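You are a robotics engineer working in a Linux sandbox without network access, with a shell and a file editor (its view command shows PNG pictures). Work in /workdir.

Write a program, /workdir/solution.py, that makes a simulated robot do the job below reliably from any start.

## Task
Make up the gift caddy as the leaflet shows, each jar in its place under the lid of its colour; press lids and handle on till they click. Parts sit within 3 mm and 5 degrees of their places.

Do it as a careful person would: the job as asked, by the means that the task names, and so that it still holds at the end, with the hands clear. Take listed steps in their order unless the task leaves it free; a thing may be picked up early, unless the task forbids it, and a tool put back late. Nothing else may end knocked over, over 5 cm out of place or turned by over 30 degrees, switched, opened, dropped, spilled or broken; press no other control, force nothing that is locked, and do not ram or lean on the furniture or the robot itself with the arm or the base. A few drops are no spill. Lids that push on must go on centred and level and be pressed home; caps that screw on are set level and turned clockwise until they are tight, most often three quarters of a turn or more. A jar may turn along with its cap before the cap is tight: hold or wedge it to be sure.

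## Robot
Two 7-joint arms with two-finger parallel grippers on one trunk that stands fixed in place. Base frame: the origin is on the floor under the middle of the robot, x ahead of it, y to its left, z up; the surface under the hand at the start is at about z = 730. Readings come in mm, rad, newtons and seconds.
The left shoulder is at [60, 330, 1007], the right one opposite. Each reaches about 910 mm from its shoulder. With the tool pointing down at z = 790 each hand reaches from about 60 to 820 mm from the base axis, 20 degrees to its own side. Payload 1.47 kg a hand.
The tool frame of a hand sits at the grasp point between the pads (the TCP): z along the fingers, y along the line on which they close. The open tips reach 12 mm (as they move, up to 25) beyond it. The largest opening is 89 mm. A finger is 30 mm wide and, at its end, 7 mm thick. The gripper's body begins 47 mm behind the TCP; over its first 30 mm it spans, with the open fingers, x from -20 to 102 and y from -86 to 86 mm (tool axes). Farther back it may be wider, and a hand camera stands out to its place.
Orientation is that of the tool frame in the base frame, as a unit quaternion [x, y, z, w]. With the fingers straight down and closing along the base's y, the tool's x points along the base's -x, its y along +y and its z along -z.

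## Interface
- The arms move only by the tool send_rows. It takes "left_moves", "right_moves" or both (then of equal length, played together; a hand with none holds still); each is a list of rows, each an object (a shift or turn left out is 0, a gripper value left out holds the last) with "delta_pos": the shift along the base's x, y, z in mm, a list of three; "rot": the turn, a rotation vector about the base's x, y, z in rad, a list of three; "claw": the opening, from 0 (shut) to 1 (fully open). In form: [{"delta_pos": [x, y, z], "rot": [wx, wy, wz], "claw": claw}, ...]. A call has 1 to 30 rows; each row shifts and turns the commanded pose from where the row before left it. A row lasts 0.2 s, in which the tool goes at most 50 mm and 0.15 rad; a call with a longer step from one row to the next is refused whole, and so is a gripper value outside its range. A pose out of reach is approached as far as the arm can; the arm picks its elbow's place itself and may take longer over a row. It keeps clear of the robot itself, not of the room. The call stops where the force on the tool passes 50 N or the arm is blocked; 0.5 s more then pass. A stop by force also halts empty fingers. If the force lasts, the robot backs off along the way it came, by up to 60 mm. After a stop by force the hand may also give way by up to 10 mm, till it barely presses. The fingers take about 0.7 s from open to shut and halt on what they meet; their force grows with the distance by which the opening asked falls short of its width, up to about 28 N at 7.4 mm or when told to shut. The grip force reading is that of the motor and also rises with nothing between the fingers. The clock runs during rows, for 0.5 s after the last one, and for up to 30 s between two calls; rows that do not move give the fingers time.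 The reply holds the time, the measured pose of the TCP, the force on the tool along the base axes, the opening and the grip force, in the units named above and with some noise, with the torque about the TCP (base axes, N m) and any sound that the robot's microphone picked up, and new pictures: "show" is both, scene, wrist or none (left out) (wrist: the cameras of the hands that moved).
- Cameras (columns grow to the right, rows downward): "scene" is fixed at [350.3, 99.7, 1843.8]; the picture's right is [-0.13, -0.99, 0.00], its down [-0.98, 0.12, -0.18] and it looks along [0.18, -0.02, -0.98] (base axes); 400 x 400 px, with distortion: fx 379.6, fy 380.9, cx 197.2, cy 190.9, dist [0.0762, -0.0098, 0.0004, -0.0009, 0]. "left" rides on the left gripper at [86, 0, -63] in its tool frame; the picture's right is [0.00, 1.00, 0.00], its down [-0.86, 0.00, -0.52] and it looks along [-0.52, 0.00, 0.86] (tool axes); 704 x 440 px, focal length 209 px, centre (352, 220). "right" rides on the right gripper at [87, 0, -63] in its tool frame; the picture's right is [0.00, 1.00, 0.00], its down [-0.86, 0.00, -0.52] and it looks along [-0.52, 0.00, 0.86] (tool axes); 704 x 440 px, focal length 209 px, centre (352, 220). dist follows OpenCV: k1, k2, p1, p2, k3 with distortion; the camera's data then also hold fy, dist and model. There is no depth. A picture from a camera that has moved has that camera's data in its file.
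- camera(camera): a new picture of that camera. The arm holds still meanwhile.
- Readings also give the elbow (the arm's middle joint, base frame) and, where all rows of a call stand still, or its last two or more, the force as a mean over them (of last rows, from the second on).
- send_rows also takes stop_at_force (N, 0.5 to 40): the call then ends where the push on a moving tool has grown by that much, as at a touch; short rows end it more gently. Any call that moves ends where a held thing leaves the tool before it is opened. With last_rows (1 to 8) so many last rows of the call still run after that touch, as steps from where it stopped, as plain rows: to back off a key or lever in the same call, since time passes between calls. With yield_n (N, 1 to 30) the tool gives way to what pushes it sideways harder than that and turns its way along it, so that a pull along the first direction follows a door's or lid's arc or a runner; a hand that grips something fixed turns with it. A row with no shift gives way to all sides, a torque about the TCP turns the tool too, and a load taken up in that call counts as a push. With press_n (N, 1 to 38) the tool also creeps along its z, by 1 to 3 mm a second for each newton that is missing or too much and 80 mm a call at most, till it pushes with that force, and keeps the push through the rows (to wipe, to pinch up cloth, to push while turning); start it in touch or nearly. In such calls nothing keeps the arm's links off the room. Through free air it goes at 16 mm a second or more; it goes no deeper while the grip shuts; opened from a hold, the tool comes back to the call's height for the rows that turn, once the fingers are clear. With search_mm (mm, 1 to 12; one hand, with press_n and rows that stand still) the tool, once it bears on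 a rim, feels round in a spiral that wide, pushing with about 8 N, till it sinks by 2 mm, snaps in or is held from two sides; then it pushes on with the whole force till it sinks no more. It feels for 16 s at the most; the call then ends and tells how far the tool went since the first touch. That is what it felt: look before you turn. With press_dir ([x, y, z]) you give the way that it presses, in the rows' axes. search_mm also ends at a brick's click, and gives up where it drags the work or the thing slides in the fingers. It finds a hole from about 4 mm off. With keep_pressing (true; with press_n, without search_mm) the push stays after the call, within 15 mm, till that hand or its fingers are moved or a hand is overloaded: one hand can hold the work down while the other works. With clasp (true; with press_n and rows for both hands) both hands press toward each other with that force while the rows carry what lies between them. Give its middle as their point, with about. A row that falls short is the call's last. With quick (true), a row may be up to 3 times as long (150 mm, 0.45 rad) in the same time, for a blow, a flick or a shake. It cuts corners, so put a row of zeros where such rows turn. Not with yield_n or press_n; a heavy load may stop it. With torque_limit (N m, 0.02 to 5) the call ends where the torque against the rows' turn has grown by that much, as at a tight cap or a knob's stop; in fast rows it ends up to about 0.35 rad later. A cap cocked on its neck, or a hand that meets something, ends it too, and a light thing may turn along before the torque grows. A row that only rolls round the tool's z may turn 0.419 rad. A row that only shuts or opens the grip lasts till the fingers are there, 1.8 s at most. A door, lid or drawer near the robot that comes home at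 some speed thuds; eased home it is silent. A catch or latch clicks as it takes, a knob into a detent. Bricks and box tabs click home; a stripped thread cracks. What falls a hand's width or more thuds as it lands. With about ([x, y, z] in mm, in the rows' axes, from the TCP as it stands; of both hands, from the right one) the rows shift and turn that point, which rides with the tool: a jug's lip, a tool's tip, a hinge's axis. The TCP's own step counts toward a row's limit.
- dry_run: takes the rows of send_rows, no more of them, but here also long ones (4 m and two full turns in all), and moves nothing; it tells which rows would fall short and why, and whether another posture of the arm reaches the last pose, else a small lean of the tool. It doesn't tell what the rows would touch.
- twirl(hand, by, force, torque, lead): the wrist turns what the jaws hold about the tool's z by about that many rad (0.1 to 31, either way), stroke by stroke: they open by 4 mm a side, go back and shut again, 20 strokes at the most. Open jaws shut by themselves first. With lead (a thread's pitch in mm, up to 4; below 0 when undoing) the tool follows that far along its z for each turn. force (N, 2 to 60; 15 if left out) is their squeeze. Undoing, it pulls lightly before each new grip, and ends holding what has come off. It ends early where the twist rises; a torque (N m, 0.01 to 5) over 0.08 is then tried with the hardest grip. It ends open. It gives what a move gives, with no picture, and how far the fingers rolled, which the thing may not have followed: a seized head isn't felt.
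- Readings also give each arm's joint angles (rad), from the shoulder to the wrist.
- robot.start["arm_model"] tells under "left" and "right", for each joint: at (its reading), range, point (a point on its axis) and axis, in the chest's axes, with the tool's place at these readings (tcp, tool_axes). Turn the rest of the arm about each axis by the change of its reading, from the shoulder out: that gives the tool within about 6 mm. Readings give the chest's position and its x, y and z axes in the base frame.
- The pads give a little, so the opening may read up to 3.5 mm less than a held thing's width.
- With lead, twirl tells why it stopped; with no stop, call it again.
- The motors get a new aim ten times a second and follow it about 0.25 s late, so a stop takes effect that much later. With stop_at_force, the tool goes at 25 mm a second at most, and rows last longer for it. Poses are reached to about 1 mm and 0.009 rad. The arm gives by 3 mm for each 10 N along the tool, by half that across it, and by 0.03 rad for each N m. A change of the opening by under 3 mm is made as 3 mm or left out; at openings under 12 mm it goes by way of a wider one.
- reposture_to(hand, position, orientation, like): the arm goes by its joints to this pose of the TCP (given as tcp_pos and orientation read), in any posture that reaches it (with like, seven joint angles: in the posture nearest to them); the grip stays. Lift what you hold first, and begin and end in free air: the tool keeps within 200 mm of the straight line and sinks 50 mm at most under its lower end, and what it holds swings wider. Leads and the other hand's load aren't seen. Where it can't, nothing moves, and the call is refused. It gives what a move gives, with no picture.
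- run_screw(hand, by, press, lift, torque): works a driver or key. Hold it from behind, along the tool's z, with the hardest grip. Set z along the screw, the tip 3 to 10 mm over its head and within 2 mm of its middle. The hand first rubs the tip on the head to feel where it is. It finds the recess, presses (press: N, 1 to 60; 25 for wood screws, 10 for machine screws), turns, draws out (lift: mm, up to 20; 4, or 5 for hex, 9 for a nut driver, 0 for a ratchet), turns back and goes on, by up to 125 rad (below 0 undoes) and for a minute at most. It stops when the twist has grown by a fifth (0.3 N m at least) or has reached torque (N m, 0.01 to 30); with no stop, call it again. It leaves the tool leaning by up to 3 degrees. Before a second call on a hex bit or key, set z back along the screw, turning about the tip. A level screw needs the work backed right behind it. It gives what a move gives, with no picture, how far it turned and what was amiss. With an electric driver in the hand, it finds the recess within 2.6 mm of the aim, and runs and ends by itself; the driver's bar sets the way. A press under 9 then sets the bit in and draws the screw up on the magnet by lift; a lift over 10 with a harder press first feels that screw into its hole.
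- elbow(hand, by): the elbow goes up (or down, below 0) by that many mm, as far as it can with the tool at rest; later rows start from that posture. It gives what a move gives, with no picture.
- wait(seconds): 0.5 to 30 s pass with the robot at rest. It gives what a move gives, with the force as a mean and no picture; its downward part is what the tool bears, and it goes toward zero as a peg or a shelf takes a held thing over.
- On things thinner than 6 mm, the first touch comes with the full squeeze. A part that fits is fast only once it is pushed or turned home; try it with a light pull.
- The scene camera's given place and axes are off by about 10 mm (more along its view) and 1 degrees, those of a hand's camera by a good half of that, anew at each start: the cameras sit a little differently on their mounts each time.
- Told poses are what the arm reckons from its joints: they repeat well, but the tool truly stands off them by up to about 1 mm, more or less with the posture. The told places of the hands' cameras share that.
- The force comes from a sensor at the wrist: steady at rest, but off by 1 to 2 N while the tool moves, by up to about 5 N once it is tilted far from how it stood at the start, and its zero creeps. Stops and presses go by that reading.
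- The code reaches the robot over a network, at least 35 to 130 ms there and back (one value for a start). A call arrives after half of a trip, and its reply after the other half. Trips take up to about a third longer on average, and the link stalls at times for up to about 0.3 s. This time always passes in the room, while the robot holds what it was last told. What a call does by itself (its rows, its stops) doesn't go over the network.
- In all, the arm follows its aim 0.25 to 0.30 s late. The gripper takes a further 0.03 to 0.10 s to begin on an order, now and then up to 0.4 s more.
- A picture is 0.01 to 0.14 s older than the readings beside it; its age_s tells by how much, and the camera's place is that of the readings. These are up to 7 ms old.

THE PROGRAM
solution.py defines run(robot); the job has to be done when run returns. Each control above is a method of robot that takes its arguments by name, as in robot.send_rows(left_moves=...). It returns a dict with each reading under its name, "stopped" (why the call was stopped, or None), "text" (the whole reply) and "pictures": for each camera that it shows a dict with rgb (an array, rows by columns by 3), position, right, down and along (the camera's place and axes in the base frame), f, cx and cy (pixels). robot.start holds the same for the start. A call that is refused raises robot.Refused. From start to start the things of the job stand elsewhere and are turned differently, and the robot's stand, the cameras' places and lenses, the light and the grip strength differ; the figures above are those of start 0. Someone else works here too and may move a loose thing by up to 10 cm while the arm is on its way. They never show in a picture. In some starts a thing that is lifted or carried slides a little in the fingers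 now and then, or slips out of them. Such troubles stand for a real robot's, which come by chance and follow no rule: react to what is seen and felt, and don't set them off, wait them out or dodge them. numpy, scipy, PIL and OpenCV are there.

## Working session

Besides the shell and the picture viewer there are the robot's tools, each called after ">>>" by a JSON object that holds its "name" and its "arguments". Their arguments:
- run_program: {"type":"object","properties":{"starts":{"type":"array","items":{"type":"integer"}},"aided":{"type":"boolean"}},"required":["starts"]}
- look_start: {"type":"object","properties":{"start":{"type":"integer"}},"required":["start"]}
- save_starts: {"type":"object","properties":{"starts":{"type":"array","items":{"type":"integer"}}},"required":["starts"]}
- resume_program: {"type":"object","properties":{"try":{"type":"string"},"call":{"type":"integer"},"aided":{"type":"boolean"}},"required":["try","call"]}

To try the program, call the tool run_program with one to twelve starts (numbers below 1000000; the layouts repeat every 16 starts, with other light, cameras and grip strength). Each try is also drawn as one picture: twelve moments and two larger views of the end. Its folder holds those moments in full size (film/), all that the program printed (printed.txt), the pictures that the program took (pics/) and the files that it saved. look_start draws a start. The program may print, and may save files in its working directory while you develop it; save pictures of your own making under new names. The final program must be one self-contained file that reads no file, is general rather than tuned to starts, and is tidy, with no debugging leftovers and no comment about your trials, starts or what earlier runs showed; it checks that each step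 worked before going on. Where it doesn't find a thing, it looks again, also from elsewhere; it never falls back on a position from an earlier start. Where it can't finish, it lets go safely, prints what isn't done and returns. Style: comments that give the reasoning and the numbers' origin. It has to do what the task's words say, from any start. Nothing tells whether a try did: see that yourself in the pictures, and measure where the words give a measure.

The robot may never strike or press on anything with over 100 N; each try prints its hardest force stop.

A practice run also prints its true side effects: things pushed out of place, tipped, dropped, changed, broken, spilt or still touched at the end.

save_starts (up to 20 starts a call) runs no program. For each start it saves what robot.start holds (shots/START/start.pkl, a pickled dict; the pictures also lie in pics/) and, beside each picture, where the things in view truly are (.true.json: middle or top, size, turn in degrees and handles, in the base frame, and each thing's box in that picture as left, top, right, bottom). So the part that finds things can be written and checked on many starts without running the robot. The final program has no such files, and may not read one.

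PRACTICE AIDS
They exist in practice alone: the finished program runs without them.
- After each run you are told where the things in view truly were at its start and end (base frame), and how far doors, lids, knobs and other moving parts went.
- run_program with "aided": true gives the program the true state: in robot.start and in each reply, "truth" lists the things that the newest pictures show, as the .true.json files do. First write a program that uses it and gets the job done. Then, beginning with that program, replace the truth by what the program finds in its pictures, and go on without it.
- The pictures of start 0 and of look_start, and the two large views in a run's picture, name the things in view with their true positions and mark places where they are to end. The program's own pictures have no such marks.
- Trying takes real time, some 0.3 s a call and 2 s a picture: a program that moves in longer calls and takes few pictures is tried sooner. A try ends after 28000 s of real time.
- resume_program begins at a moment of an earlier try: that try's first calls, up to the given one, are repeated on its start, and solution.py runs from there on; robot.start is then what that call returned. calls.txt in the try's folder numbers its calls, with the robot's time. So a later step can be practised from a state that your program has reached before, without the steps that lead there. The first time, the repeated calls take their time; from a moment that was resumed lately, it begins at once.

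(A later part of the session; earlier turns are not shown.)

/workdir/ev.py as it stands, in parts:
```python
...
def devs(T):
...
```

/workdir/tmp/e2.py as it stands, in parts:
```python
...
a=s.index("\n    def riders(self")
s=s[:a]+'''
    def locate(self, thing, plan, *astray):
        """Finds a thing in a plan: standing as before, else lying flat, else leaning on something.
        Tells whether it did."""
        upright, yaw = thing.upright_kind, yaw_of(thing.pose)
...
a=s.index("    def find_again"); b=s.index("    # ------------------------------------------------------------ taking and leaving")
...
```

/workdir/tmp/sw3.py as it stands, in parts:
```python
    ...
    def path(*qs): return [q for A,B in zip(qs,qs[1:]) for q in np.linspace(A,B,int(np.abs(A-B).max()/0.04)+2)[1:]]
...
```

>>> {"name": "run_program", "arguments": {"starts": [58,59,60,61,62,63,64,65,66,67,68,69]}}

```text
start 58: the program ran to its end; ended at 733 s after 373 calls; force stops 0; side effects: none; picture: runs/038_start58/film.png
truly, at the start (base frame, mm): gift caddy middle [716.0, 80.0, 753.0], turned -90.0 degrees; long divider middle [590.0, 80.0, 754.0], turned -90.0 degrees; short divider middle [510.0, 80.0, 754.0], turned -90.0 degrees; short divider middle [550.0, 80.0, 754.0], turned -90.0 degrees; red cracker jar middle [738.0, 269.0, 765.0], turned -142.0 degrees; yellow cracker jar middle [705.0, 433.0, 765.0], turned -54.0 degrees; green cracker jar middle [882.0, 439.0, 765.0], turned 31.0 degrees; pink cracker jar middle [548.0, 372.0, 765.0], turned 120.0 degrees; blue cracker jar middle [451.0, 433.0, 765.0], turned 26.0 degrees; orange cracker jar middle [382.0, 155.0, 765.0], turned 13.0 degrees; gift card middle [810.0, 325.0, 768.0],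 turned -90.0 degrees; red jar lid middle [407.0, -86.0, 737.0], turned -165.0 degrees; yellow jar lid middle [753.0, -155.0, 737.0], turned 104.0 degrees; green jar lid middle [434.0, 6.0, 737.0], turned -84.0 degrees; pink jar lid middle [655.0, -119.0, 737.0], turned -88.0 degrees; blue jar lid middle [555.0, -162.0, 737.0], turned -159.0 degrees
truly, at the end (base frame, mm): gift caddy middle [715.0, 85.0, 753.0], turned -91.0 degrees; long divider middle [720.0, 85.0, 756.0], turned -91.0 degrees; short divider middle [719.0, 48.0, 756.0], turned 0.0 degrees; short divider middle [720.0, 120.0, 756.0], turned -1.0 degrees; red cracker jar middle [757.0, 157.0, 771.0], turned -140.0 degrees; yellow cracker jar middle [755.0, 85.0, 771.0], turned -100.0 degrees; green cracker jar middle [755.0, 14.0, 771.0], turned 30.0 degrees; pink cracker jar middle [685.0, 156.0, 771.0], turned 105.0 degrees; blue cracker jar middle [684.0, 84.0, 771.0], turned -33.0 degrees; orange cracker jar middle [682.0, 12.0, 771.0], turned -3.0 degrees; gift card middle [641.0, 85.0, 768.0], turned -90.0 degrees; red jar lid middle [757.0, 157.0, 803.0], turned -169.0 degrees; yellow jar lid middle [755.0, 85.0, 803.0], turned 131.0 degrees; green jar lid middle [755.0, 14.0, 803.0], turned -84.0 degrees; pink jar lid middle [685.0, 156.0, 803.0], turned -88.0 degrees; blue jar lid middle [684.0, 84.0, 803.0], turned -158.0 degrees

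start 59: the program ran to its end; ended at 782 s after 389 calls; force stops 0; side effects: none; picture: runs/038_start59/film.png
truly, at the start (base frame, mm): gift caddy middle [725.0, 120.0, 753.0], turned -80.0 degrees; long divider middle [590.0, 130.0, 754.0], turned -90.0 degrees; short divider middle [510.0, 130.0, 754.0], turned -90.0 degrees; short divider middle [550.0, 130.0, 754.0], turned -90.0 degrees; red cracker jar middle [553.0, 287.0, 765.0], turned 68.0 degrees; yellow cracker jar middle [423.0, 244.0, 765.0], turned 3.0 degrees; green cracker jar middle [787.0, 517.0, 765.0], turned 150.0 degrees; pink cracker jar middle [604.0, 466.0, 765.0], turned 106.0 degrees; blue cracker jar middle [563.0, 382.0, 765.0], turned -111.0 degrees; orange cracker jar middle [382.0, 350.0, 765.0], turned -29.0 degrees; gift card middle [810.0, 375.0, 768.0], turned -90.0 degrees; red jar lid middle [561.0, -161.0, 737.0], turned -93.0 degrees; yellow jar lid middle [564.0, -70.0, 737.0], turned 153.0 degrees; green jar lid middle [378.0, -108.0, 737.0], turned -171.0 degrees; pink jar lid middle [419.0, 106.0, 737.0], turned 166.0 degrees; blue jar lid middle [843.0, -92.0, 737.0], turned 175.0 degrees
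truly, at the end (base frame, mm): gift caddy middle [707.0, 126.0, 753.0], turned -98.0 degrees; long divider middle [711.0, 126.0, 756.0], turned -98.0 degrees; short divider middle [706.0, 90.0, 756.0], turned -8.0 degrees; short divider middle [717.0, 162.0, 756.0], turned -9.0 degrees; red cracker jar middle [757.0, 191.0, 771.0], turned 67.0 degrees; yellow cracker jar middle [747.0, 120.0, 771.0], turned -29.0 degrees; green cracker jar middle [735.0, 49.0, 771.0], turned 135.0 degrees; pink cracker jar middle [686.0, 203.0, 771.0], turned 75.0 degrees; blue cracker jar middle [676.0, 131.0, 771.0], turned -156.0 degrees; orange cracker jar middle [665.0, 59.0, 771.0], turned -90.0 degrees; gift card middle [633.0, 138.0, 768.0], turned -98.0 degrees; red jar lid middle [757.0, 191.0, 803.0], turned -78.0 degrees; yellow jar lid middle [747.0, 120.0, 803.0], turned 137.0 degrees; green jar lid middle [735.0, 49.0, 803.0], turned -171.0 degrees; pink jar lid middle [686.0, 203.0, 803.0], turned -179.0 degrees; blue jar lid middle [676.0, 131.0, 803.0], turned -155.0 degrees

start 60: the program ran to its end; ended at 675 s after 349 calls; force stops 0; side effects: none; picture: runs/038_start60/film.png
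truly, at the start (base frame, mm): gift caddy middle [733.0, 85.0, 753.0], turned -96.0 degrees; long divider middle [590.0, 80.0, 754.0], turned -90.0 degrees; short divider middle [510.0, 80.0, 754.0], turned -90.0 degrees; short divider middle [550.0, 80.0, 754.0], turned -90.0 degrees; red cracker jar middle [712.0, 303.0, 765.0], turned -167.0 degrees; yellow cracker jar middle [450.0, 312.0, 765.0], turned -145.0 degrees; green cracker jar middle [784.0, 411.0, 765.0], turned 126.0 degrees; pink cracker jar middle [530.0, 210.0, 765.0], turned 67.0 degrees; blue cracker jar middle [574.0, 299.0, 765.0], turned -85.0 degrees; orange cracker jar middle [621.0, 405.0, 765.0], turned -119.0 degrees; gift card middle [810.0, 325.0, 768.0], turned -90.0 degrees; red jar lid middle [372.0, 31.0, 737.0], turned 52.0 degrees; yellow jar lid middle [737.0, -133.0, 737.0], turned 112.0 degrees; green jar lid middle [563.0, -89.0, 737.0], turned -108.0 degrees; pink jar lid middle [433.0, -116.0, 737.0], turned -53.0 degrees; blue jar lid middle [645.0, -145.0, 737.0], turned -91.0 degrees
truly, at the end (base frame, mm): gift caddy middle [732.0, 87.0, 753.0], turned -96.0 degrees; long divider middle [736.0, 86.0, 756.0], turned -96.0 degrees; short divider middle [732.0, 51.0, 756.0], turned -6.0 degrees; short divider middle [740.0, 122.0, 756.0], turned -6.0 degrees; red cracker jar middle [780.0, 154.0, 771.0], turned 179.0 degrees; yellow cracker jar middle [771.0, 83.0, 771.0], turned -175.0 degrees; green cracker jar middle [764.0, 11.0, 771.0], turned 96.0 degrees; pink cracker jar middle [709.0, 162.0, 771.0], turned 67.0 degrees; blue cracker jar middle [701.0, 90.0, 771.0], turned -131.0 degrees; orange cracker jar middle [693.0, 18.0, 771.0], turned -165.0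 degrees; gift card middle [658.0, 94.0, 768.0], turned -96.0 degrees; red jar lid middle [780.0, 154.0, 803.0], turned 83.0 degrees; yellow jar lid middle [771.0, 83.0, 803.0], turned 127.0 degrees; green jar lid middle [764.0, 11.0, 803.0], turned -108.0 degrees; pink jar lid middle [709.0, 162.0, 803.0], turned -52.0 degrees; blue jar lid middle [701.0, 90.0, 803.0], turned -92.0 degrees

start 61: the program ran to its end; ended at 1016 s after 486 calls; force stops 0; side effects: none; picture: runs/038_start61/film.png
truly, at the start (base frame, mm): gift caddy middle [738.0, 155.0, 753.0], turned -97.0 degrees; long divider middle [590.0, 130.0, 754.0], turned -90.0 degrees; short divider middle [510.0, 130.0, 754.0], turned -90.0 degrees; short divider middle [550.0, 130.0, 754.0], turned -90.0 degrees; red cracker jar middle [746.0, 390.0, 765.0], turned -150.0 degrees; yellow cracker jar middle [653.0, 508.0, 765.0], turned -56.0 degrees; green cracker jar middle [893.0, 452.0, 765.0], turned 14.0 degrees; pink cracker jar middle [495.0, 448.0, 765.0], turned 44.0 degrees; blue cracker jar middle [658.0, 350.0, 765.0], turned 74.0 degrees; orange cracker jar middle [452.0, 248.0, 765.0], turned -175.0 degrees; gift card middle [810.0, 375.0, 768.0], turned -90.0 degrees; red jar lid middle [717.0, -40.0, 737.0], turned 14.0 degrees; yellow jar lid middle [783.0, -158.0, 737.0], turned 165.0 degrees; green jar lid middle [612.0, -153.0, 737.0], turned -109.0 degrees; pink jar lid middle [386.0, -52.0, 737.0], turned 114.0 degrees; blue jar lid middle [600.0, -311.0, 737.0], turned -88.0 degrees
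truly, at the end (base frame, mm): gift caddy middle [740.0, 159.0, 753.0], turned -98.0 degrees; long divider middle [744.0, 158.0, 756.0], turned -98.0 degrees; short divider middle [739.0, 122.0, 756.0], turned -8.0 degrees; short divider middle [749.0, 194.0, 756.0], turned -8.0 degrees; red cracker jar middle [790.0, 225.0, 771.0], turned -149.0 degrees; yellow cracker jar middle [779.0, 154.0, 771.0], turned -57.0 degrees; green cracker jar middle [770.0, 83.0, 771.0], turned 175.0 degrees; pink cracker jar middle [718.0, 235.0, 771.0], turned 28.0 degrees; blue cracker jar middle [708.0, 163.0, 771.0], turned 29.0 degrees; orange cracker jar middle [698.0, 91.0, 771.0], turned 153.0 degrees; gift card middle [665.0, 169.0, 768.0], turned -98.0 degrees; red jar lid middle [790.0, 225.0, 803.0], turned 13.0 degrees; yellow jar lid middle [779.0, 154.0, 803.0], turned -137.0 degrees; green jar lid middle [770.0, 83.0, 803.0], turned -80.0 degrees; pink jar lid middle [718.0, 235.0, 803.0], turned 113.0 degrees; blue jar lid middle [708.0, 163.0, 803.0], turned 1.0 degrees

start 62: the program ran to its end; ended at 753 s after 414 calls; force stops 0; side effects: none; picture: runs/038_start62/film.png
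truly, at the start (base frame, mm): gift caddy middle [733.0, 122.0, 753.0], turned -105.0 degrees; long divider middle [590.0, 80.0, 754.0], turned -90.0 degrees; short divider middle [510.0, 80.0, 754.0], turned -90.0 degrees; short divider middle [550.0, 80.0, 754.0], turned -90.0 degrees; red cracker jar middle [573.0, 292.0, 765.0], turned 87.0 degrees; yellow cracker jar middle [536.0, 431.0, 765.0], turned -161.0 degrees; green cracker jar middle [754.0, 421.0, 765.0], turned 136.0 degrees; pink cracker jar middle [411.0, 224.0, 765.0], turned 113.0 degrees; blue cracker jar middle [656.0, 367.0, 765.0], turned 68.0 degrees; orange cracker jar middle [445.0, 325.0, 765.0], turned 159.0 degrees; gift card middle [810.0, 325.0, 768.0], turned -90.0 degrees; red jar lid middle [396.0, -126.0, 737.0], turned -172.0 degrees; yellow jar lid middle [721.0, -210.0, 737.0], turned -84.0 degrees; green jar lid middle [426.0, 43.0, 737.0], turned 0.0 degrees; pink jar lid middle [781.0, -112.0, 737.0], turned -133.0 degrees; blue jar lid middle [885.0, -198.0, 737.0], turned -55.0 degrees
truly, at the end (base frame, mm): gift caddy middle [732.0, 120.0, 753.0], turned -105.0 degrees; long divider middle [736.0, 119.0, 756.0], turned -105.0 degrees; short divider middle [727.0, 85.0, 756.0], turned -15.0 degrees; short divider middle [746.0, 153.0, 756.0], turned -15.0 degrees; red cracker jar middle [790.0, 180.0, 771.0], turned 73.0 degrees; yellow cracker jar middle [771.0, 111.0, 771.0], turned -161.0 degrees; green cracker jar middle [753.0, 40.0, 771.0], turned 82.0 degrees; pink cracker jar middle [720.0, 199.0, 771.0], turned 110.0 degrees; blue cracker jar middle [702.0, 130.0, 771.0], turned 97.0 degrees; orange cracker jar middle [683.0, 59.0, 771.0], turned 129.0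 degrees; gift card middle [660.0, 139.0, 768.0], turned -105.0 degrees; red jar lid middle [790.0, 180.0, 803.0], turned -142.0 degrees; yellow jar lid middle [771.0, 111.0, 803.0], turned -24.0 degrees; green jar lid middle [753.0, 40.0, 803.0], turned -16.0 degrees; pink jar lid middle [720.0, 199.0, 803.0], turned -118.0 degrees; blue jar lid middle [702.0, 130.0, 803.0], turned -25.0 degrees

start 63: the program ran to its end; ended at 702 s after 360 calls; force stops 0; side effects: none; picture: runs/038_start63/film.png
truly, at the start (base frame, mm): gift caddy middle [697.0, 50.0, 753.0], turned -90.0 degrees; long divider middle [590.0, 30.0, 754.0], turned -90.0 degrees; short divider middle [510.0, 30.0, 754.0], turned -90.0 degrees; short divider middle [550.0, 30.0, 754.0], turned -90.0 degrees; red cracker jar middle [725.0, 355.0, 765.0], turned -52.0 degrees; yellow cracker jar middle [590.0, 410.0, 765.0], turned -143.0 degrees; green cracker jar middle [333.0, 291.0, 765.0], turned 134.0 degrees; pink cracker jar middle [397.0, 136.0, 765.0], turned -106.0 degrees; blue cracker jar middle [645.0, 248.0, 765.0], turned 46.0 degrees; orange cracker jar middle [491.0, 214.0, 765.0], turned 22.0 degrees; gift card middle [810.0, 275.0, 768.0], turned -90.0 degrees; red jar lid middle [639.0, -143.0, 737.0], turned 11.0 degrees; yellow jar lid middle [532.0, -262.0, 737.0], turned 164.0 degrees; green jar lid middle [397.0, 38.0, 737.0], turned -62.0 degrees; pink jar lid middle [631.0, -269.0, 737.0], turned 82.0 degrees; blue jar lid middle [775.0, -161.0, 737.0], turned 121.0 degrees
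truly, at the end (base frame, mm): gift caddy middle [692.0, 52.0, 753.0], turned -90.0 degrees; long divider middle [696.0, 51.0, 756.0], turned -90.0 degrees; short divider middle [696.0, 16.0, 756.0], turned 0.0 degrees; short divider middle [697.0, 87.0, 756.0], turned -1.0 degrees; red cracker jar middle [733.0, 123.0, 771.0], turned -68.0 degrees; yellow cracker jar middle [732.0, 53.0, 771.0], turned -143.0 degrees; green cracker jar middle [732.0, -20.0, 771.0], turned -166.0 degrees; pink cracker jar middle [660.0, 124.0, 771.0], turned -92.0 degrees; blue cracker jar middle [659.0, 53.0, 771.0], turned 9.0 degrees; orange cracker jar middle [660.0, -20.0, 771.0], turned 21.0 degrees; gift card middle [616.0, 53.0, 768.0], turned -90.0 degrees; red jar lid middle [733.0, 123.0, 803.0], turned 10.0 degrees; yellow jar lid middle [732.0, 53.0, 803.0], turned -167.0 degrees; green jar lid middle [732.0, -20.0, 803.0], turned -60.0 degrees; pink jar lid middle [660.0, 124.0, 803.0], turned 111.0 degrees; blue jar lid middle [659.0, 53.0, 803.0], turned 149.0 degrees

start 64: the program ran to its end; ended at 691 s after 364 calls; force stops 0; side effects: none; picture: runs/038_start64/film.png
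truly, at the start (base frame, mm): gift caddy middle [716.0, 80.0, 753.0], turned -90.0 degrees; long divider middle [590.0, 80.0, 754.0], turned -90.0 degrees; short divider middle [510.0, 80.0, 754.0], turned -90.0 degrees; short divider middle [550.0, 80.0, 754.0], turned -90.0 degrees; red cracker jar middle [742.0, 268.0, 765.0], turned 173.0 degrees; yellow cracker jar middle [538.0, 293.0, 765.0], turned -156.0 degrees; green cracker jar middle [659.0, 391.0, 765.0], turned 43.0 degrees; pink cracker jar middle [633.0, 262.0, 765.0], turned 178.0 degrees; blue cracker jar middle [431.0, 234.0, 765.0], turned -166.0 degrees; orange cracker jar middle [491.0, 425.0, 765.0], turned -156.0 degrees; gift card middle [810.0, 325.0, 768.0], turned -90.0 degrees; red jar lid middle [449.0, -240.0, 737.0], turned -152.0 degrees; yellow jar lid middle [844.0, -209.0, 737.0], turned 31.0 degrees; green jar lid middle [594.0, -104.0, 737.0], turned -96.0 degrees; pink jar lid middle [408.0, -28.0, 737.0], turned 45.0 degrees; blue jar lid middle [723.0, -121.0, 737.0], turned -73.0 degrees
truly, at the end (base frame, mm): gift caddy middle [714.0, 83.0, 753.0], turned -90.0 degrees; long divider middle [718.0, 83.0, 756.0], turned -90.0 degrees; short divider middle [718.0, 47.0, 756.0], turned 0.0 degrees; short divider middle [718.0, 119.0, 756.0], turned -1.0 degrees; red cracker jar middle [754.0, 154.0, 771.0], turned 172.0 degrees; yellow cracker jar middle [754.0, 83.0, 771.0], turned 157.0 degrees; green cracker jar middle [753.0, 10.0, 771.0], turned -4.0 degrees; pink cracker jar middle [682.0, 156.0, 771.0], turned 177.0 degrees; blue cracker jar middle [683.0, 85.0, 771.0], turned 164.0 degrees; orange cracker jar middle [681.0, 11.0, 771.0], turned 143.0 degrees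; gift card middle [639.0, 83.0, 768.0], turned -90.0 degrees; red jar lid middle [754.0, 154.0, 803.0], turned -123.0 degrees; yellow jar lid middle [754.0, 83.0, 803.0], turned 104.0 degrees; green jar lid middle [753.0, 10.0, 803.0], turned -98.0 degrees; pink jar lid middle [682.0, 156.0, 803.0], turned 36.0 degrees; blue jar lid middle [683.0, 85.0, 803.0], turned -44.0 degrees

start 65: the program ran to its end; ended at 767 s after 390 calls; force stops 0; side effects: none; picture: runs/038_start65/film.png
truly, at the start (base frame, mm): gift caddy middle [732.0, 98.0, 753.0], turned -100.0 degrees; long divider middle [590.0, 80.0, 754.0], turned -90.0 degrees; short divider middle [510.0, 80.0, 754.0], turned -90.0 degrees; short divider middle [550.0, 80.0, 754.0], turned -90.0 degrees; red cracker jar middle [879.0, 428.0, 765.0], turned 43.0 degrees; yellow cracker jar middle [732.0, 438.0, 765.0], turned -165.0 degrees; green cracker jar middle [565.0, 259.0, 765.0], turned -34.0 degrees; pink cracker jar middle [427.0, 251.0, 765.0], turned 176.0 degrees; blue cracker jar middle [623.0, 369.0, 765.0], turned 138.0 degrees; orange cracker jar middle [523.0, 385.0, 765.0], turned -31.0 degrees; gift card middle [810.0, 325.0, 768.0], turned -90.0 degrees; red jar lid middle [464.0, -176.0, 737.0], turned -158.0 degrees; yellow jar lid middle [583.0, -216.0, 737.0], turned 41.0 degrees; green jar lid middle [423.0, 170.0, 737.0], turned -13.0 degrees; pink jar lid middle [442.0, 78.0, 737.0], turned -85.0 degrees; blue jar lid middle [622.0, -111.0, 737.0], turned 149.0 degrees
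truly, at the end (base frame, mm): gift caddy middle [730.0, 103.0, 753.0], turned -100.0 degrees; long divider middle [734.0, 102.0, 756.0], turned -100.0 degrees; short divider middle [729.0, 67.0, 756.0], turned -10.0 degrees; short divider middle [741.0, 138.0, 756.0], turned -10.0 degrees; red cracker jar middle [782.0, 167.0, 771.0], turned 13.0 degrees; yellow cracker jar middle [770.0, 97.0, 771.0], turned 134.0 degrees; green cracker jar middle [759.0, 26.0, 771.0], turned -50.0 degrees; pink cracker jar middle [713.0, 180.0, 771.0], turned 175.0 degrees; blue cracker jar middle [699.0, 109.0, 771.0], turned 168.0 degrees; orange cracker jar middle [685.0, 38.0, 771.0], turned -76.0 degrees; gift card middle [657.0, 116.0, 768.0], turned -100.0 degrees; red jar lid middle [782.0, 167.0, 803.0], turned -128.0 degrees; yellow jar lid middle [770.0, 97.0, 803.0], turned 55.0 degrees; green jar lid middle [759.0, 26.0, 803.0], turned -42.0 degrees; pink jar lid middle [713.0, 180.0, 803.0], turned -70.0 degrees; blue jar lid middle [699.0, 109.0, 803.0], turned 134.0 degrees

start 66: the program ran to its end; ended at 809 s after 402 calls; force stops 0; side effects: none; picture: runs/038_start66/film.png
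truly, at the start (base frame, mm): gift caddy middle [728.0, 65.0, 753.0], turned 77.0 degrees; long divider middle [590.0, 30.0, 754.0], turned -90.0 degrees; short divider middle [510.0, 30.0, 754.0], turned -90.0 degrees; short divider middle [550.0, 30.0, 754.0], turned -90.0 degrees; red cracker jar middle [443.0, 281.0, 765.0], turned 153.0 degrees; yellow cracker jar middle [681.0, 279.0, 765.0], turned 38.0 degrees; green cracker jar middle [388.0, 385.0, 765.0], turned 70.0 degrees; pink cracker jar middle [383.0, 114.0, 765.0], turned 168.0 degrees; blue cracker jar middle [567.0, 217.0, 765.0], turned 82.0 degrees; orange cracker jar middle [567.0, 388.0, 765.0], turned 28.0 degrees; gift card middle [810.0, 275.0, 768.0], turned -90.0 degrees; red jar lid middle [620.0, -411.0, 737.0], turned -90.0 degrees; yellow jar lid middle [348.0, -103.0, 737.0], turned -143.0 degrees; green jar lid middle [724.0, -396.0, 737.0], turned -96.0 degrees; pink jar lid middle [840.0, -275.0, 737.0], turned -7.0 degrees; blue jar lid middle [801.0, -164.0, 737.0], turned 121.0 degrees
truly, at the end (base frame, mm): gift caddy middle [702.0, 72.0, 753.0], turned -98.0 degrees; long divider middle [706.0, 71.0, 756.0], turned -98.0 degrees; short divider middle [702.0, 36.0, 756.0], turned -7.0 degrees; short divider middle [712.0, 107.0, 756.0], turned -8.0 degrees; red cracker jar middle [752.0, 139.0, 771.0], turned 152.0 degrees; yellow cracker jar middle [742.0, 67.0, 771.0], turned 7.0 degrees; green cracker jar middle [734.0, -4.0, 771.0], turned -51.0 degrees; pink cracker jar middle [681.0, 148.0, 771.0], turned -177.0 degrees; blue cracker jar middle [672.0, 77.0, 771.0], turned 52.0 degrees; orange cracker jar middle [661.0, 5.0, 771.0], turned -18.0 degrees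; gift card middle [629.0, 83.0, 768.0], turned -97.0 degrees; red jar lid middle [752.0, 139.0, 803.0], turned 29.0 degrees; yellow jar lid middle [742.0, 67.0, 803.0], turned -144.0 degrees; green jar lid middle [734.0, -4.0, 803.0], turned 38.0 degrees; pink jar lid middle [681.0, 148.0, 803.0], turned 67.0 degrees; blue jar lid middle [672.0, 77.0, 803.0], turned 135.0 degrees

start 67: the program ran to its end; ended at 794 s after 388 calls; force stops 0; side effects: none; picture: runs/038_start67/film.png
truly, at the start (base frame, mm): gift caddy middle [713.0, 96.0, 753.0], turned -91.0 degrees; long divider middle [590.0, 80.0, 754.0], turned -90.0 degrees; short divider middle [510.0, 80.0, 754.0], turned -90.0 degrees; short divider middle [550.0, 80.0, 754.0], turned -90.0 degrees; red cracker jar middle [891.0, 326.0, 765.0], turned 104.0 degrees; yellow cracker jar middle [447.0, 117.0, 765.0], turned -30.0 degrees; green cracker jar middle [578.0, 252.0, 765.0], turned -165.0 degrees; pink cracker jar middle [475.0, 241.0, 765.0], turned -175.0 degrees; blue cracker jar middle [713.0, 400.0, 765.0], turned -92.0 degrees; orange cracker jar middle [486.0, 381.0, 765.0], turned -46.0 degrees; gift card middle [810.0, 325.0, 768.0], turned -90.0 degrees; red jar lid middle [353.0, -148.0, 737.0], turned 5.0 degrees; yellow jar lid middle [455.0, -99.0, 737.0], turned -161.0 degrees; green jar lid middle [428.0, 24.0, 737.0], turned -127.0 degrees; pink jar lid middle [640.0, -353.0, 737.0], turned -21.0 degrees; blue jar lid middle [614.0, -119.0, 737.0], turned -86.0 degrees
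truly, at the end (base frame, mm): gift caddy middle [709.0, 98.0, 753.0], turned -91.0 degrees; long divider middle [713.0, 97.0, 756.0], turned -91.0 degrees; short divider middle [713.0, 62.0, 756.0], turned 179.0 degrees; short divider middle [714.0, 134.0, 756.0], turned -2.0 degrees; red cracker jar middle [750.0, 169.0, 771.0], turned 104.0 degrees; yellow cracker jar middle [748.0, 96.0, 771.0], turned -45.0 degrees; green cracker jar middle [748.0, 24.0, 771.0], turned 165.0 degrees; pink cracker jar middle [678.0, 171.0, 771.0], turned -175.0 degrees; blue cracker jar middle [677.0, 99.0, 771.0], turned -137.0 degrees; orange cracker jar middle [676.0, 27.0, 771.0], turned -91.0 degrees; gift card middle [634.0, 99.0, 768.0], turned -91.0 degrees; red jar lid middle [750.0, 169.0, 803.0], turned 20.0 degrees; yellow jar lid middle [748.0, 96.0, 803.0], turned -161.0 degrees; green jar lid middle [748.0, 24.0, 803.0], turned -126.0 degrees; pink jar lid middle [678.0, 171.0, 803.0], turned 100.0 degrees; blue jar lid middle [677.0, 99.0, 803.0], turned -86.0 degrees

start 68: the program ran to its end; ended at 724 s after 394 calls; force stops 0; side effects: none; picture: runs/038_start68/film.png
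truly, at the start (base frame, mm): gift caddy middle [720.0, 28.0, 753.0], turned -90.0 degrees; long divider middle [590.0, 30.0, 754.0], turned -90.0 degrees; short divider middle [510.0, 30.0, 754.0], turned -90.0 degrees; short divider middle [550.0, 30.0, 754.0], turned -90.0 degrees; red cracker jar middle [747.0, 245.0, 765.0], turned 91.0 degrees; yellow cracker jar middle [650.0, 224.0, 765.0], turned -165.0 degrees; green cracker jar middle [694.0, 361.0, 765.0], turned 23.0 degrees; pink cracker jar middle [420.0, 126.0, 765.0], turned -140.0 degrees; blue cracker jar middle [603.0, 333.0, 765.0], turned 118.0 degrees; orange cracker jar middle [457.0, 234.0, 765.0], turned 142.0 degrees; gift card middle [810.0, 275.0, 768.0], turned -90.0 degrees; red jar lid middle [429.0, 14.0, 737.0], turned 160.0 degrees; yellow jar lid middle [760.0, -206.0, 737.0], turned -22.0 degrees; green jar lid middle [516.0, -142.0, 737.0], turned -119.0 degrees; pink jar lid middle [341.0, -133.0, 737.0], turned -175.0 degrees; blue jar lid middle [672.0, -172.0, 737.0], turned 78.0 degrees
truly, at the end (base frame, mm): gift caddy middle [716.0, 30.0, 753.0], turned -91.0 degrees; long divider middle [721.0, 30.0, 756.0], turned -91.0 degrees; short divider middle [720.0, -6.0, 756.0], turned 180.0 degrees; short divider middle [721.0, 66.0, 756.0], turned -1.0 degrees; red cracker jar middle [758.0, 101.0, 771.0], turned 90.0 degrees; yellow cracker jar middle [758.0, 30.0, 771.0], turned 165.0 degrees; green cracker jar middle [756.0, -42.0, 771.0], turned -21.0 degrees; pink cracker jar middle [685.0, 102.0, 771.0], turned -140.0 degrees; blue cracker jar middle [685.0, 30.0, 771.0], turned 72.0 degrees; orange cracker jar middle [682.0, -42.0, 771.0], turned 141.0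 degrees; gift card middle [642.0, 31.0, 768.0], turned -91.0 degrees; red jar lid middle [758.0, 101.0, 803.0], turned 160.0 degrees; yellow jar lid middle [758.0, 30.0, 803.0], turned 7.0 degrees; green jar lid middle [756.0, -42.0, 803.0], turned -105.0 degrees; pink jar lid middle [685.0, 102.0, 803.0], turned -159.0 degrees; blue jar lid middle [685.0, 30.0, 803.0], turned 108.0 degrees

start 69: the program ran to its end; ended at 723 s after 381 calls; force stops 0; side effects: none; picture: runs/038_start69/film.png
truly, at the start (base frame, mm): gift caddy middle [716.0, 76.0, 753.0], turned -89.0 degrees; long divider middle [590.0, 80.0, 754.0], turned -90.0 degrees; short divider middle [510.0, 80.0, 754.0], turned -90.0 degrees; short divider middle [550.0, 80.0, 754.0], turned -90.0 degrees; red cracker jar middle [858.0, 432.0, 765.0], turned -74.0 degrees; yellow cracker jar middle [725.0, 421.0, 765.0], turned -144.0 degrees; green cracker jar middle [386.0, 355.0, 765.0], turned -164.0 degrees; pink cracker jar middle [629.0, 298.0, 765.0], turned -15.0 degrees; blue cracker jar middle [539.0, 262.0, 765.0], turned 118.0 degrees; orange cracker jar middle [520.0, 437.0, 765.0], turned -63.0 degrees; gift card middle [810.0, 325.0, 768.0], turned -90.0 degrees; red jar lid middle [408.0, -163.0, 737.0], turned -160.0 degrees; yellow jar lid middle [433.0, 27.0, 737.0], turned 90.0 degrees; green jar lid middle [694.0, -107.0, 737.0], turned 178.0 degrees; pink jar lid middle [592.0, -122.0, 737.0], turned -103.0 degrees; blue jar lid middle [874.0, -142.0, 737.0], turned 26.0 degrees
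truly, at the end (base frame, mm): gift caddy middle [713.0, 76.0, 753.0], turned -90.0 degrees; long divider middle [717.0, 76.0, 756.0], turned -90.0 degrees; short divider middle [717.0, 40.0, 756.0], turned 1.0 degrees; short divider middle [717.0, 112.0, 756.0], turned 0.0 degrees; red cracker jar middle [754.0, 150.0, 771.0], turned -104.0 degrees; yellow cracker jar middle [754.0, 75.0, 771.0], turned 141.0 degrees; green cracker jar middle [755.0, 5.0, 771.0], turned -149.0 degrees; pink cracker jar middle [681.0, 149.0, 771.0], turned -30.0 degrees; blue cracker jar middle [682.0, 76.0, 771.0], turned 87.0 degrees; orange cracker jar middle [683.0, 4.0, 771.0], turned -124.0 degrees; gift card middle [638.0, 75.0, 768.0], turned -89.0 degrees; red jar lid middle [754.0, 150.0, 803.0], turned -160.0 degrees; yellow jar lid middle [754.0, 75.0, 803.0], turned 90.0 degrees; green jar lid middle [755.0, 5.0, 803.0], turned -167.0 degrees; pink jar lid middle [681.0, 149.0, 803.0], turned -103.0 degrees; blue jar lid middle [682.0, 76.0, 803.0], turned 72.0 degrees
```

```bash
cd /workdir && ls runs/038_start58 runs/038_start58/film && ls runs/038_start58/pics | tail -5 && for s in $(seq 58 69); do echo "$s: $(cat runs/038_start$s/printed.txt | tr '\n' '|')"; done; head -c 1500 runs/038_start58/calls.txt; tail -n 8 runs/038_start58/calls.txt; cat ev.py
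```

```text
runs/038_start58:
calls.txt
film
film.png
pics
printed.txt
solution.py

runs/038_start58/film:
00_0s.png
01_25s.png
02_64s.png
03_100s.png
04_127s.png
05_171s.png
06_244s.png
07_308s.png
08_384s.png
09_477s.png
10_655s.png
11_733s.png
398_right.png
403_right.json
403_right.png
406_left.json
406_left.png
58: 
59: 
60: 
61: 
62: 
63: 
64: 
65: 
66: 
67: 
68: 
69: 
1 2.3 s reposture_to
2 5.9 s reposture_to
3 8.2 s reposture_to
4 10.0 s reposture_to
5 11.1 s send_rows
6 14.1 s reposture_to
7 15.1 s send_rows
8 17.6 s reposture_to
9 18.6 s send_rows
10 20.7 s reposture_to
11 21.8 s send_rows
12 24.9 s reposture_to
13 25.9 s send_rows
14 28.5 s reposture_to
15 29.5 s send_rows
16 32.0 s reposture_to
17 33.0 s send_rows
18 34.9 s reposture_to
19 38.5 s reposture_to
20 40.3 s send_rows
21 42.1 s reposture_to
22 43.1 s send_rows
23 45.5 s reposture_to
24 46.5 s send_rows
25 48.9 s reposture_to
26 49.9 s send_rows
27 53.7 s reposture_to
28 54.8 s send_rows
29 58.0 s reposture_to
30 59.0 s send_rows
31 61.4 s reposture_to
32 62.4 s send_rows
33 64.5 s reposture_to
34 83.4 s send_rows
35 86.8 s reposture_to
36 88.0 s send_rows
37 89.8 s send_rows
38 92.5 s send_rows
39 93.7 s send_rows
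40 94.9 s send_rows
41 98.2 s send_rows
42 100.0 s send_rows
43 103.8 s reposture_to
44 104.8 s send_rows
45 107.5 s send_rows
46 109.7 s send_rows
47 111.0 s send_rows
48 113.7 s send_rows
49 117.0 s send_rows
50 118.0 s send_rows
51 119.2 s send_rows
52 120.3 s send_rows
53 121.3 s send_rows
54 125.8 s reposture_to
55 126.8 s send_rows
56 127.9 s send_rows
57 129.9 s reposture_to
58 131.0 s send_rows
59 132.0 s send_rows
60 134.4 s send_rows
61 135.6 s send_rows
62 136.9 s send_rows
63 141.7 s send_rows
64 142.7 s send_rows
65 159.9 s send_rows
66 160.9 s send_rows
67 164.1 s send_rows
68 166.3 s send_rows
69 167.5 s send_rows
70 171.3 s send_rows
71 174.7 s sen366 720.9 s send_rows
367 721.7 s send_rows
368 722.5 s send_rows
369 724.0 s send_rows
370 725.0 s send_rows
371 726.3 s send_rows
372 729.8 s reposture_to
373 733.2 s reposture_to
"""ev.py RUN...: deviations (caddy frame) of the end state from end_truth.pkl"""
import glob,sys,pickle,numpy as np,os
CELLS = dict(red=(36, 72), yellow=(36, 0), green=(36, -72), pink=(-36, 72), blue=(-36, 0), orange=(-36, -72))
def devs(T):
    c=[t for t in T if t['name']=='gift caddy']
    if not c: return None
    c=c[0]; items=[]
    a=np.radians(c['yaw']+90); R=np.array([[np.cos(a),-np.sin(a)],[np.sin(a),np.cos(a)]]); o=np.array(c['centre'][:2])+R@(4,0)
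    for t in T:
        n=t['name']; p=(np.array(t['centre'][:2])-o)@R; z=t['centre'][2]
        if 'long' in n: w=(0,0,756)
        elif 'short' in n: w=(0,36*np.sign(p[1]),756)
        elif 'lid' in n: w=(*CELLS[n.split()[0]],803)
        elif 'jar' in n: w=(*CELLS[n.split()[0]],771)
        elif 'card' in n: w=(-78.5,0,768)
        elif 'handle' in n: w=(0,0,z)
        else: continue
        items.append((n[:3]+n.split()[-1][0],np.array(w,float),np.r_[p,z]-w))
    # the told yaw is rounded to a degree: refine it from the parts
    A=[(w,d) for n,w,d in items if np.linalg.norm(d)<6]
    if len(A)>4:
        k=np.clip(sum(w[0]*d[1]-w[1]*d[0] for w,d in A)/sum(w[0]**2+w[1]**2 for w,d in A),-.009,.009)
        items=[(n,w,d-k*np.array([-w[1],w[0],0])) for n,w,d in items]
    return [(n,d) for n,w,d in items]
if __name__=='__main__':
  np.set_printoptions(precision=1,suppress=True)
  for d in sorted(sum((glob.glob(f'runs/{p}*') for p in sys.argv[1:]),[])):
    if not os.path.exists(d+'/end_truth.pkl'): continue
    D=devs(pickle.load(open(d+'/end_truth.pkl','rb')))
    if D is None: print(d[5:],'no caddy'); continue
    bad=[(n,x) for n,x in D if np.linalg.norm(x)>1.9 or abs(x[2])>1.4]
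    print(d[5:],len(D),' '.join(f'{n}{x}' for n,x in bad[:5]),'...'*(len(bad)>5))
```

View /workdir/runs/038_start61/film.png

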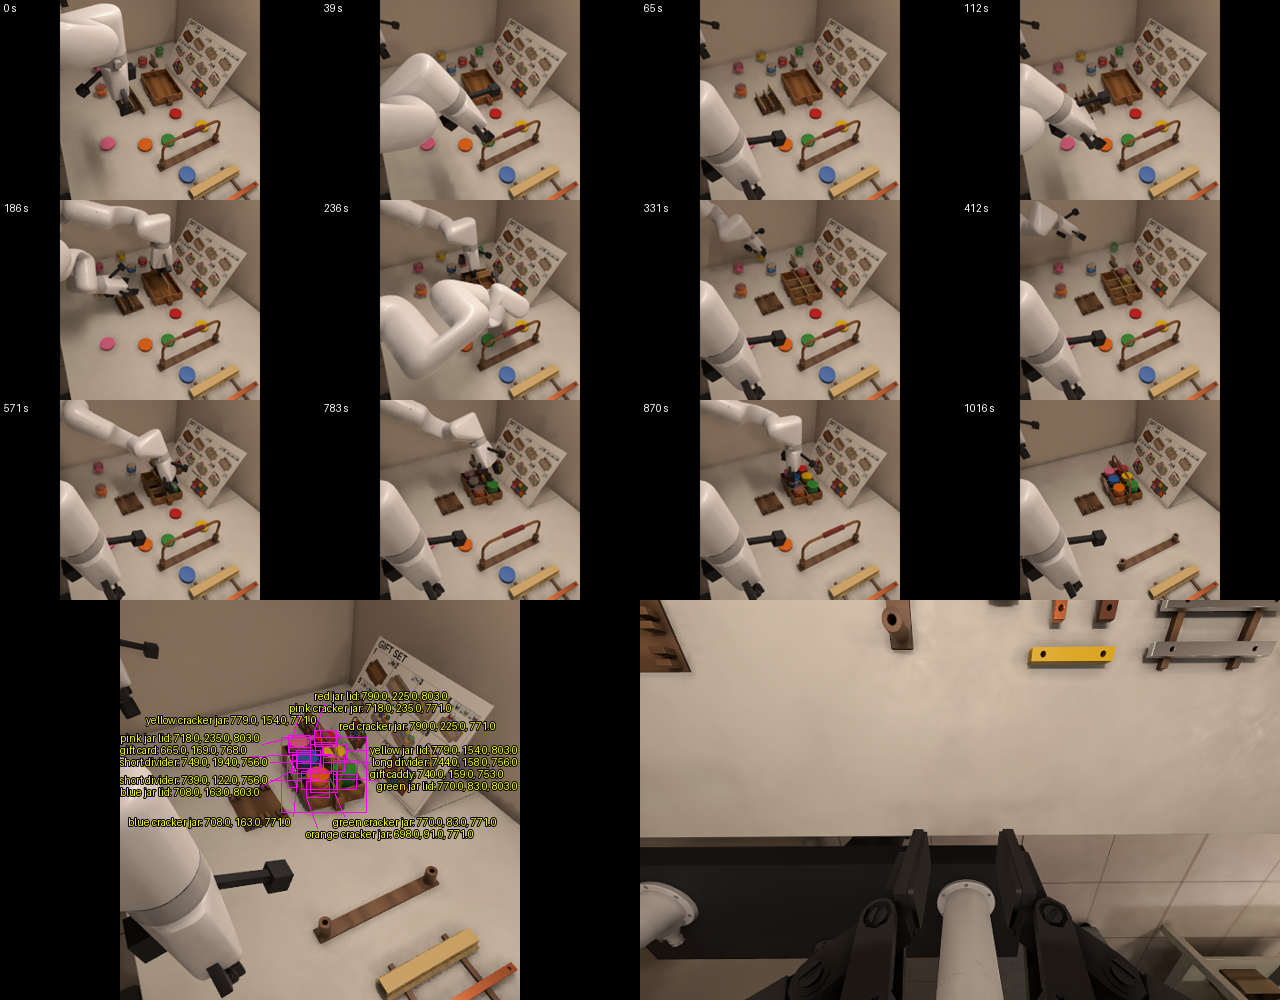

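```bash
cd /workdir && cat > tmp/endm.py <<'EOF'
import sys,glob,cv2,numpy as np
tiles=[]
for d in sorted(glob.glob(f'runs/{sys.argv[1]}*'),key=lambda d:int(d.split('start')[1])):
    p=sorted(glob.glob(d+'/pics/*_left.png')+glob.glob(d+'/pics/*_right.png'))[-1]
    im=cv2.imread(p)[40:400,142:562].copy()
    cv2.putText(im,d.split('_')[1],(5,20),0,0.7,(0,255,255),2); tiles.append(im)
while len(tiles)%4: tiles.append(tiles[0]*0)
cv2.imwrite('tmp/endm.png',np.vstack([np.hstack(tiles[i:i+4]) for i in range(0,len(tiles),4)]))
EOF
python tmp/endm.py 038
cat > tmp/endt.py <<'EOF'
import re,sys,numpy as np
sys.path.insert(0,'.')
from ev import devs
np.set_printoptions(precision=1,suppress=True)
N=['gift caddy','long divider','short divider','short divider']+[c+' cracker jar' for c in 'red yellow green pink blue orange'.split()]+['gift card']
for line in open(sys.argv[1]):
    s,yaw,*v=line.split(); v=np.array(v,float).reshape(-1,2); Z=[753,756,756,756]+[771]*6+[768]
    T=[dict(name=n,centre=[*p,z],yaw=float(yaw)) for n,p,z in zip(N,v,Z)]
    D=devs(T); n,x=max(D,key=lambda a:np.linalg.norm(a[1])); print(s,n,x,round(np.linalg.norm(x),1))
EOF
cat > tmp/e038.txt <<'EOF'
58 -91 715 85 720 85 719 48 720 120 757 157 755 85 755 14 685 156 684 84 682 12 641 85
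59 -98 707 126 711 126 706 90 717 162 757 191 747 120 735 49 686 203 676 131 665 59 633 138
60 -96 732 87 736 86 732 51 740 122 780 154 771 83 764 11 709 162 701 90 693 18 658 94
61 -98 740 159 744 158 739 122 749 194 790 225 779 154 770 83 718 235 708 163 698 91 665 169
62 -105 732 120 736 119 727 85 746 153 790 180 771 111 753 40 720 199 702 130 683 59 660 139
63 -90 692 52 696 51 696 16 697 87 733 123 732 53 732 -20 660 124 659 53 660 -20 616 53
64 -90 714 83 718 83 718 47 718 119 754 154 754 83 753 10 682 156 683 85 681 11 639 83
65 -100 730 103 734 102 729 67 741 138 782 167 770 97 759 26 713 180 699 109 685 38 657 116
66 -98 702 72 706 71 702 36 712 107 752 139 742 67 734 -4 681 148 672 77 661 5 629 83
67 -91 709 98 713 97 713 62 714 134 750 169 748 96 748 24 678 171 677 99 676 27 634 99
68 -91 716 30 721 30 720 -6 721 66 758 101 758 30 756 -42 685 102 685 30 682 -42 642 31
69 -90 713 76 717 76 717 40 717 112 754 150 754 75 755 5 681 149 682 76 683 4 638 75
EOF
python tmp/endt.py tmp/e038.txt
```

```text
58 pinj [ 1.4 -1.2  0. ] 1.9
59 shod [0.6 1.  0. ] 1.2
60 pinj [1.1 0.1 0. ] 1.1
61 gifc [-1.2 -0.2  0. ] 1.2
62 bluj [0.4 1.9 0. ] 2.0
63 gifc [-1.5  0.5  0. ] 1.6
64 bluj [1.  1.7 0. ] 2.0
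65 grej [2.  1.2 0. ] 2.4
66 grej [1.9 1.  0. ] 2.2
67 yelj [-1.  -1.3  0. ] 1.6
68 yelj [2.  0.6 0. ] 2.1
69 redj [1.6 1.7 0. ] 2.3
```

View /workdir/tmp/endm.png

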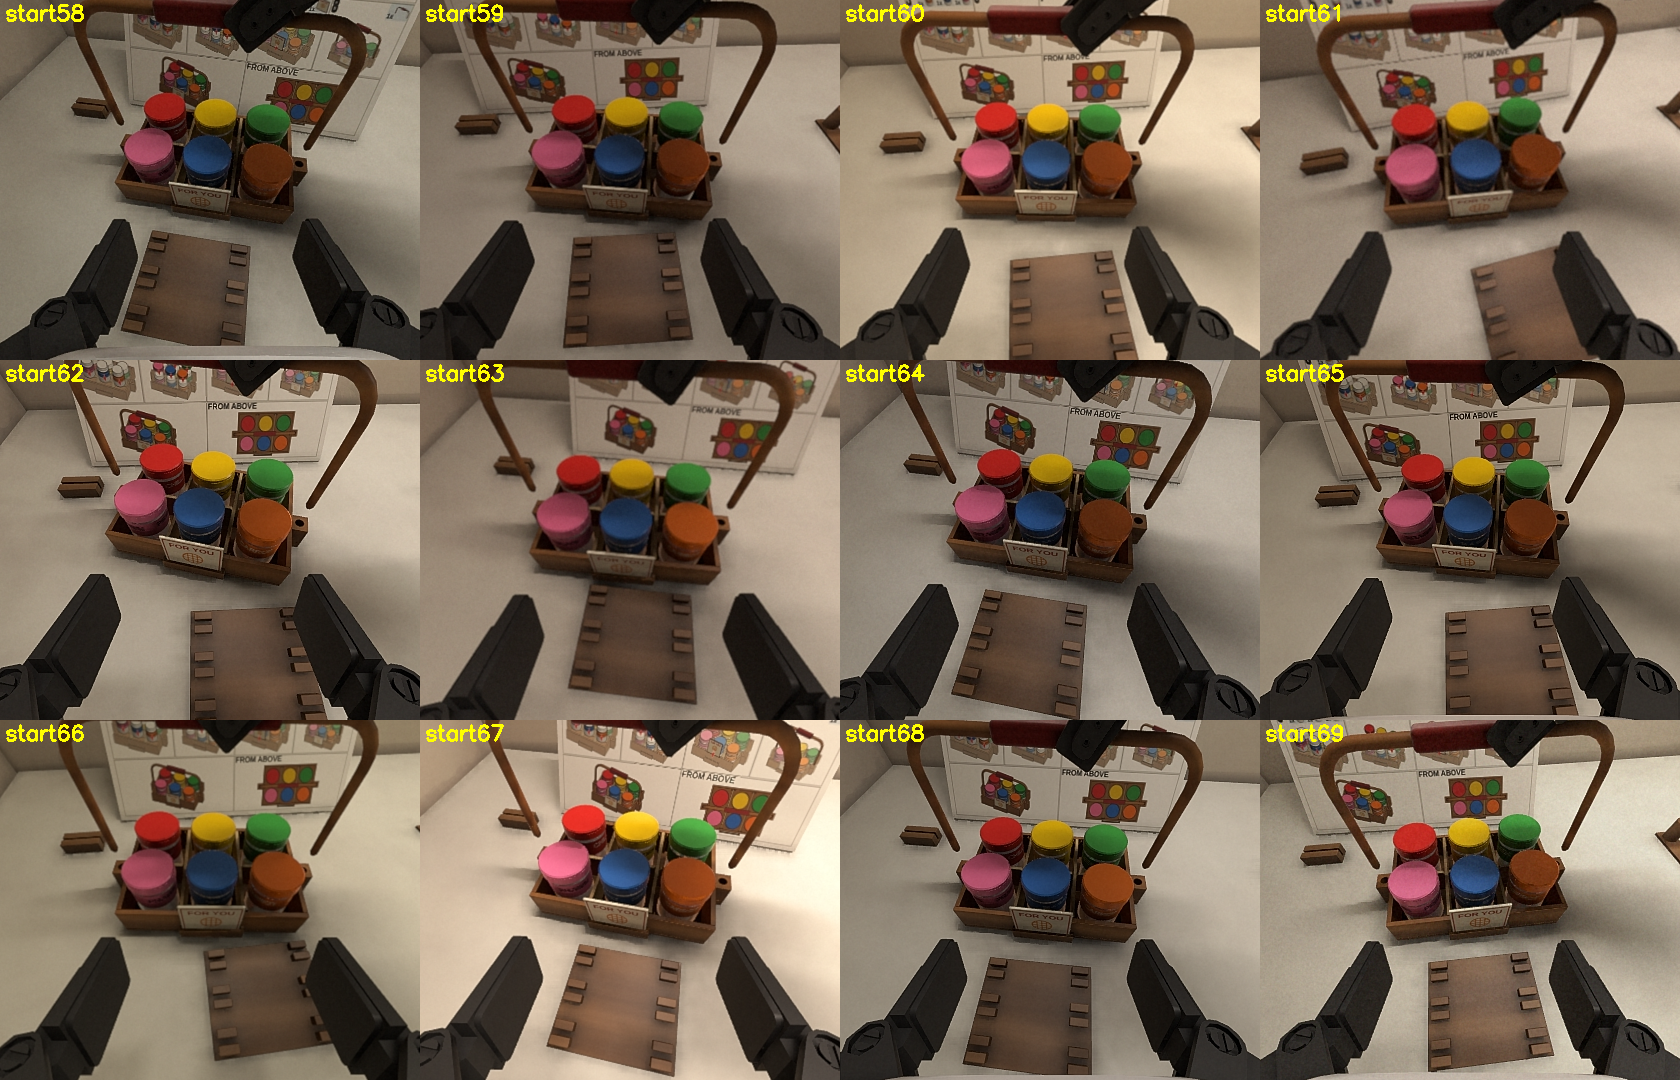

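```bash
cd /workdir && cat > tmp/endf.py <<'EOF'
import sys,glob,cv2,numpy as np
tiles=[]
for d in sorted(glob.glob(f'runs/{sys.argv[1]}*'),key=lambda d:int(d.split('start')[1])):
    im=cv2.imread(sorted(glob.glob(d+'/film/*.png'))[-1]); H,W=im.shape[:2]
    hsv=cv2.cvtColor(im,cv2.COLOR_BGR2HSV)
    # centre on the biggest blue patch
    m=((hsv[...,0]>100)&(hsv[...,0]<118)&(hsv[...,1]>110)&(hsv[...,2]>50)).astype(np.uint8)
    g=((hsv[...,0]>50)&(hsv[...,0]<75)&(hsv[...,1]>110)&(hsv[...,2]>40)).astype(np.uint8)
    n,l,st,c=cv2.connectedComponentsWithStats(m); sc=[min(st[i,4],400)*g[max(0,int(c[i,1])-50):int(c[i,1])+50,max(0,int(c[i,0])-50):int(c[i,0])+50].sum() for i in range(1,n)]
    x,y=c[1+np.argmax(sc)] if sc else (W/2,H/2); r=int(W*0.19)
    t=cv2.resize(cv2.getRectSubPix(im,(2*r,2*r),(float(x+r*.15),float(y-r*.1))),(400,400),interpolation=cv2.INTER_CUBIC)
    cv2.putText(t,d.split('_')[1],(5,20),0,0.7,(0,255,255),2); tiles.append(t)
print(W,H)
while len(tiles)%4: tiles.append(tiles[0]*0)
cv2.imwrite('tmp/endf.png',np.vstack([np.hstack(tiles[i:i+4]) for i in range(0,len(tiles),4)]))
EOF
python tmp/endf.py 038; sed -n '/def set_handle\|def put_handle\|def fit_handle/,$p' src/90_job.py | head -5; grep -n "def " src/90_job.py
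```

```text
640 400
    def put_handle(self, arm, handle):
        turn, _ = self.bring(arm, SOCKET_TOP)
        seat = self.seat_of(handle) @ turn
        self.line_up(arm, seat, (handle.pose - seat)[2, 3] - 3)
        # The sockets leave each leg 1 mm of play; if one lands on the rim, the hand feels around.
9:    def way_to(self, arm, goal, then=(), like=None, styles=None):
17:    def travel(self, arm, way):
33:    def retire(self, arm):
46:    def visit(self, arm, poses):
58:    def watch(self, arm, thing):
64:        def merit(tool):
75:    def lookouts(self, place):
80:    def tour(self, arm, stops):
86:    def search_at(self, thing, T, looks=2):
108:    def find_again(self, thing):
127:    def check_hold(self, arm):
136:    def choose(self, thing, start, goals, arms=None, kind=None):
143:    def best_choice(self, thing, kind, arms, start, goals, aside):
173:    def free_spots(self, thing, rests, count):
186:    def move_aside(self, thing, suits):
199:    def strokes(self, thing, gain):
204:        def merit(shift):
220:    def drag(self, thing, gain):
246:    def make_room(self, thing):
260:    def take_by(self, thing, method, failure):
272:    def set_upright(self, thing):
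283:        def choices(start):
293:    def offer(self, thing):
305:    def to_place(self, thing, start, arms=None):
308:    def fetch(self, thing):
323:    def set_down(self, arm, spots):
336:    def take(self, thing, choice):
378:    def let_go(self, arm, parent):
385:    def hover(self, arm, goals, height, back=0):
401:    def bring(self, arm, clear_of, back=0):
407:    def in_hand(self, arm, views):
424:    def sight(self, arm):
447:    def confirm(self, part, hands, spans):
462:    def lower(self, arm, goal, guard=4):
470:    def line_up(self, arm, goal, *heights):
477:    def seat_of(self, thing):
482:    def is_seated(self, part):
489:    def turn_caddy(self, home):
506:    def face_caddy(self):
517:    def put_jar(self, arm, jar):
527:    def put_lid(self, arm, lid):
544:    def centre(self, arm, lid, grip):
568:    def put_flat(self, arm, part):
578:        def at(along, height, tipped=1, across=2 * is_card):
599:    def put_handle(self, arm, handle):
616:    def push_home(self, arm, thing, top):
632:    def install(self, part):
643:    def regroup(self, keep):
659:    def persist(self, step, *how):
674:    def stand_down(self):
686:    def run(self):
700:def run(robot):
```

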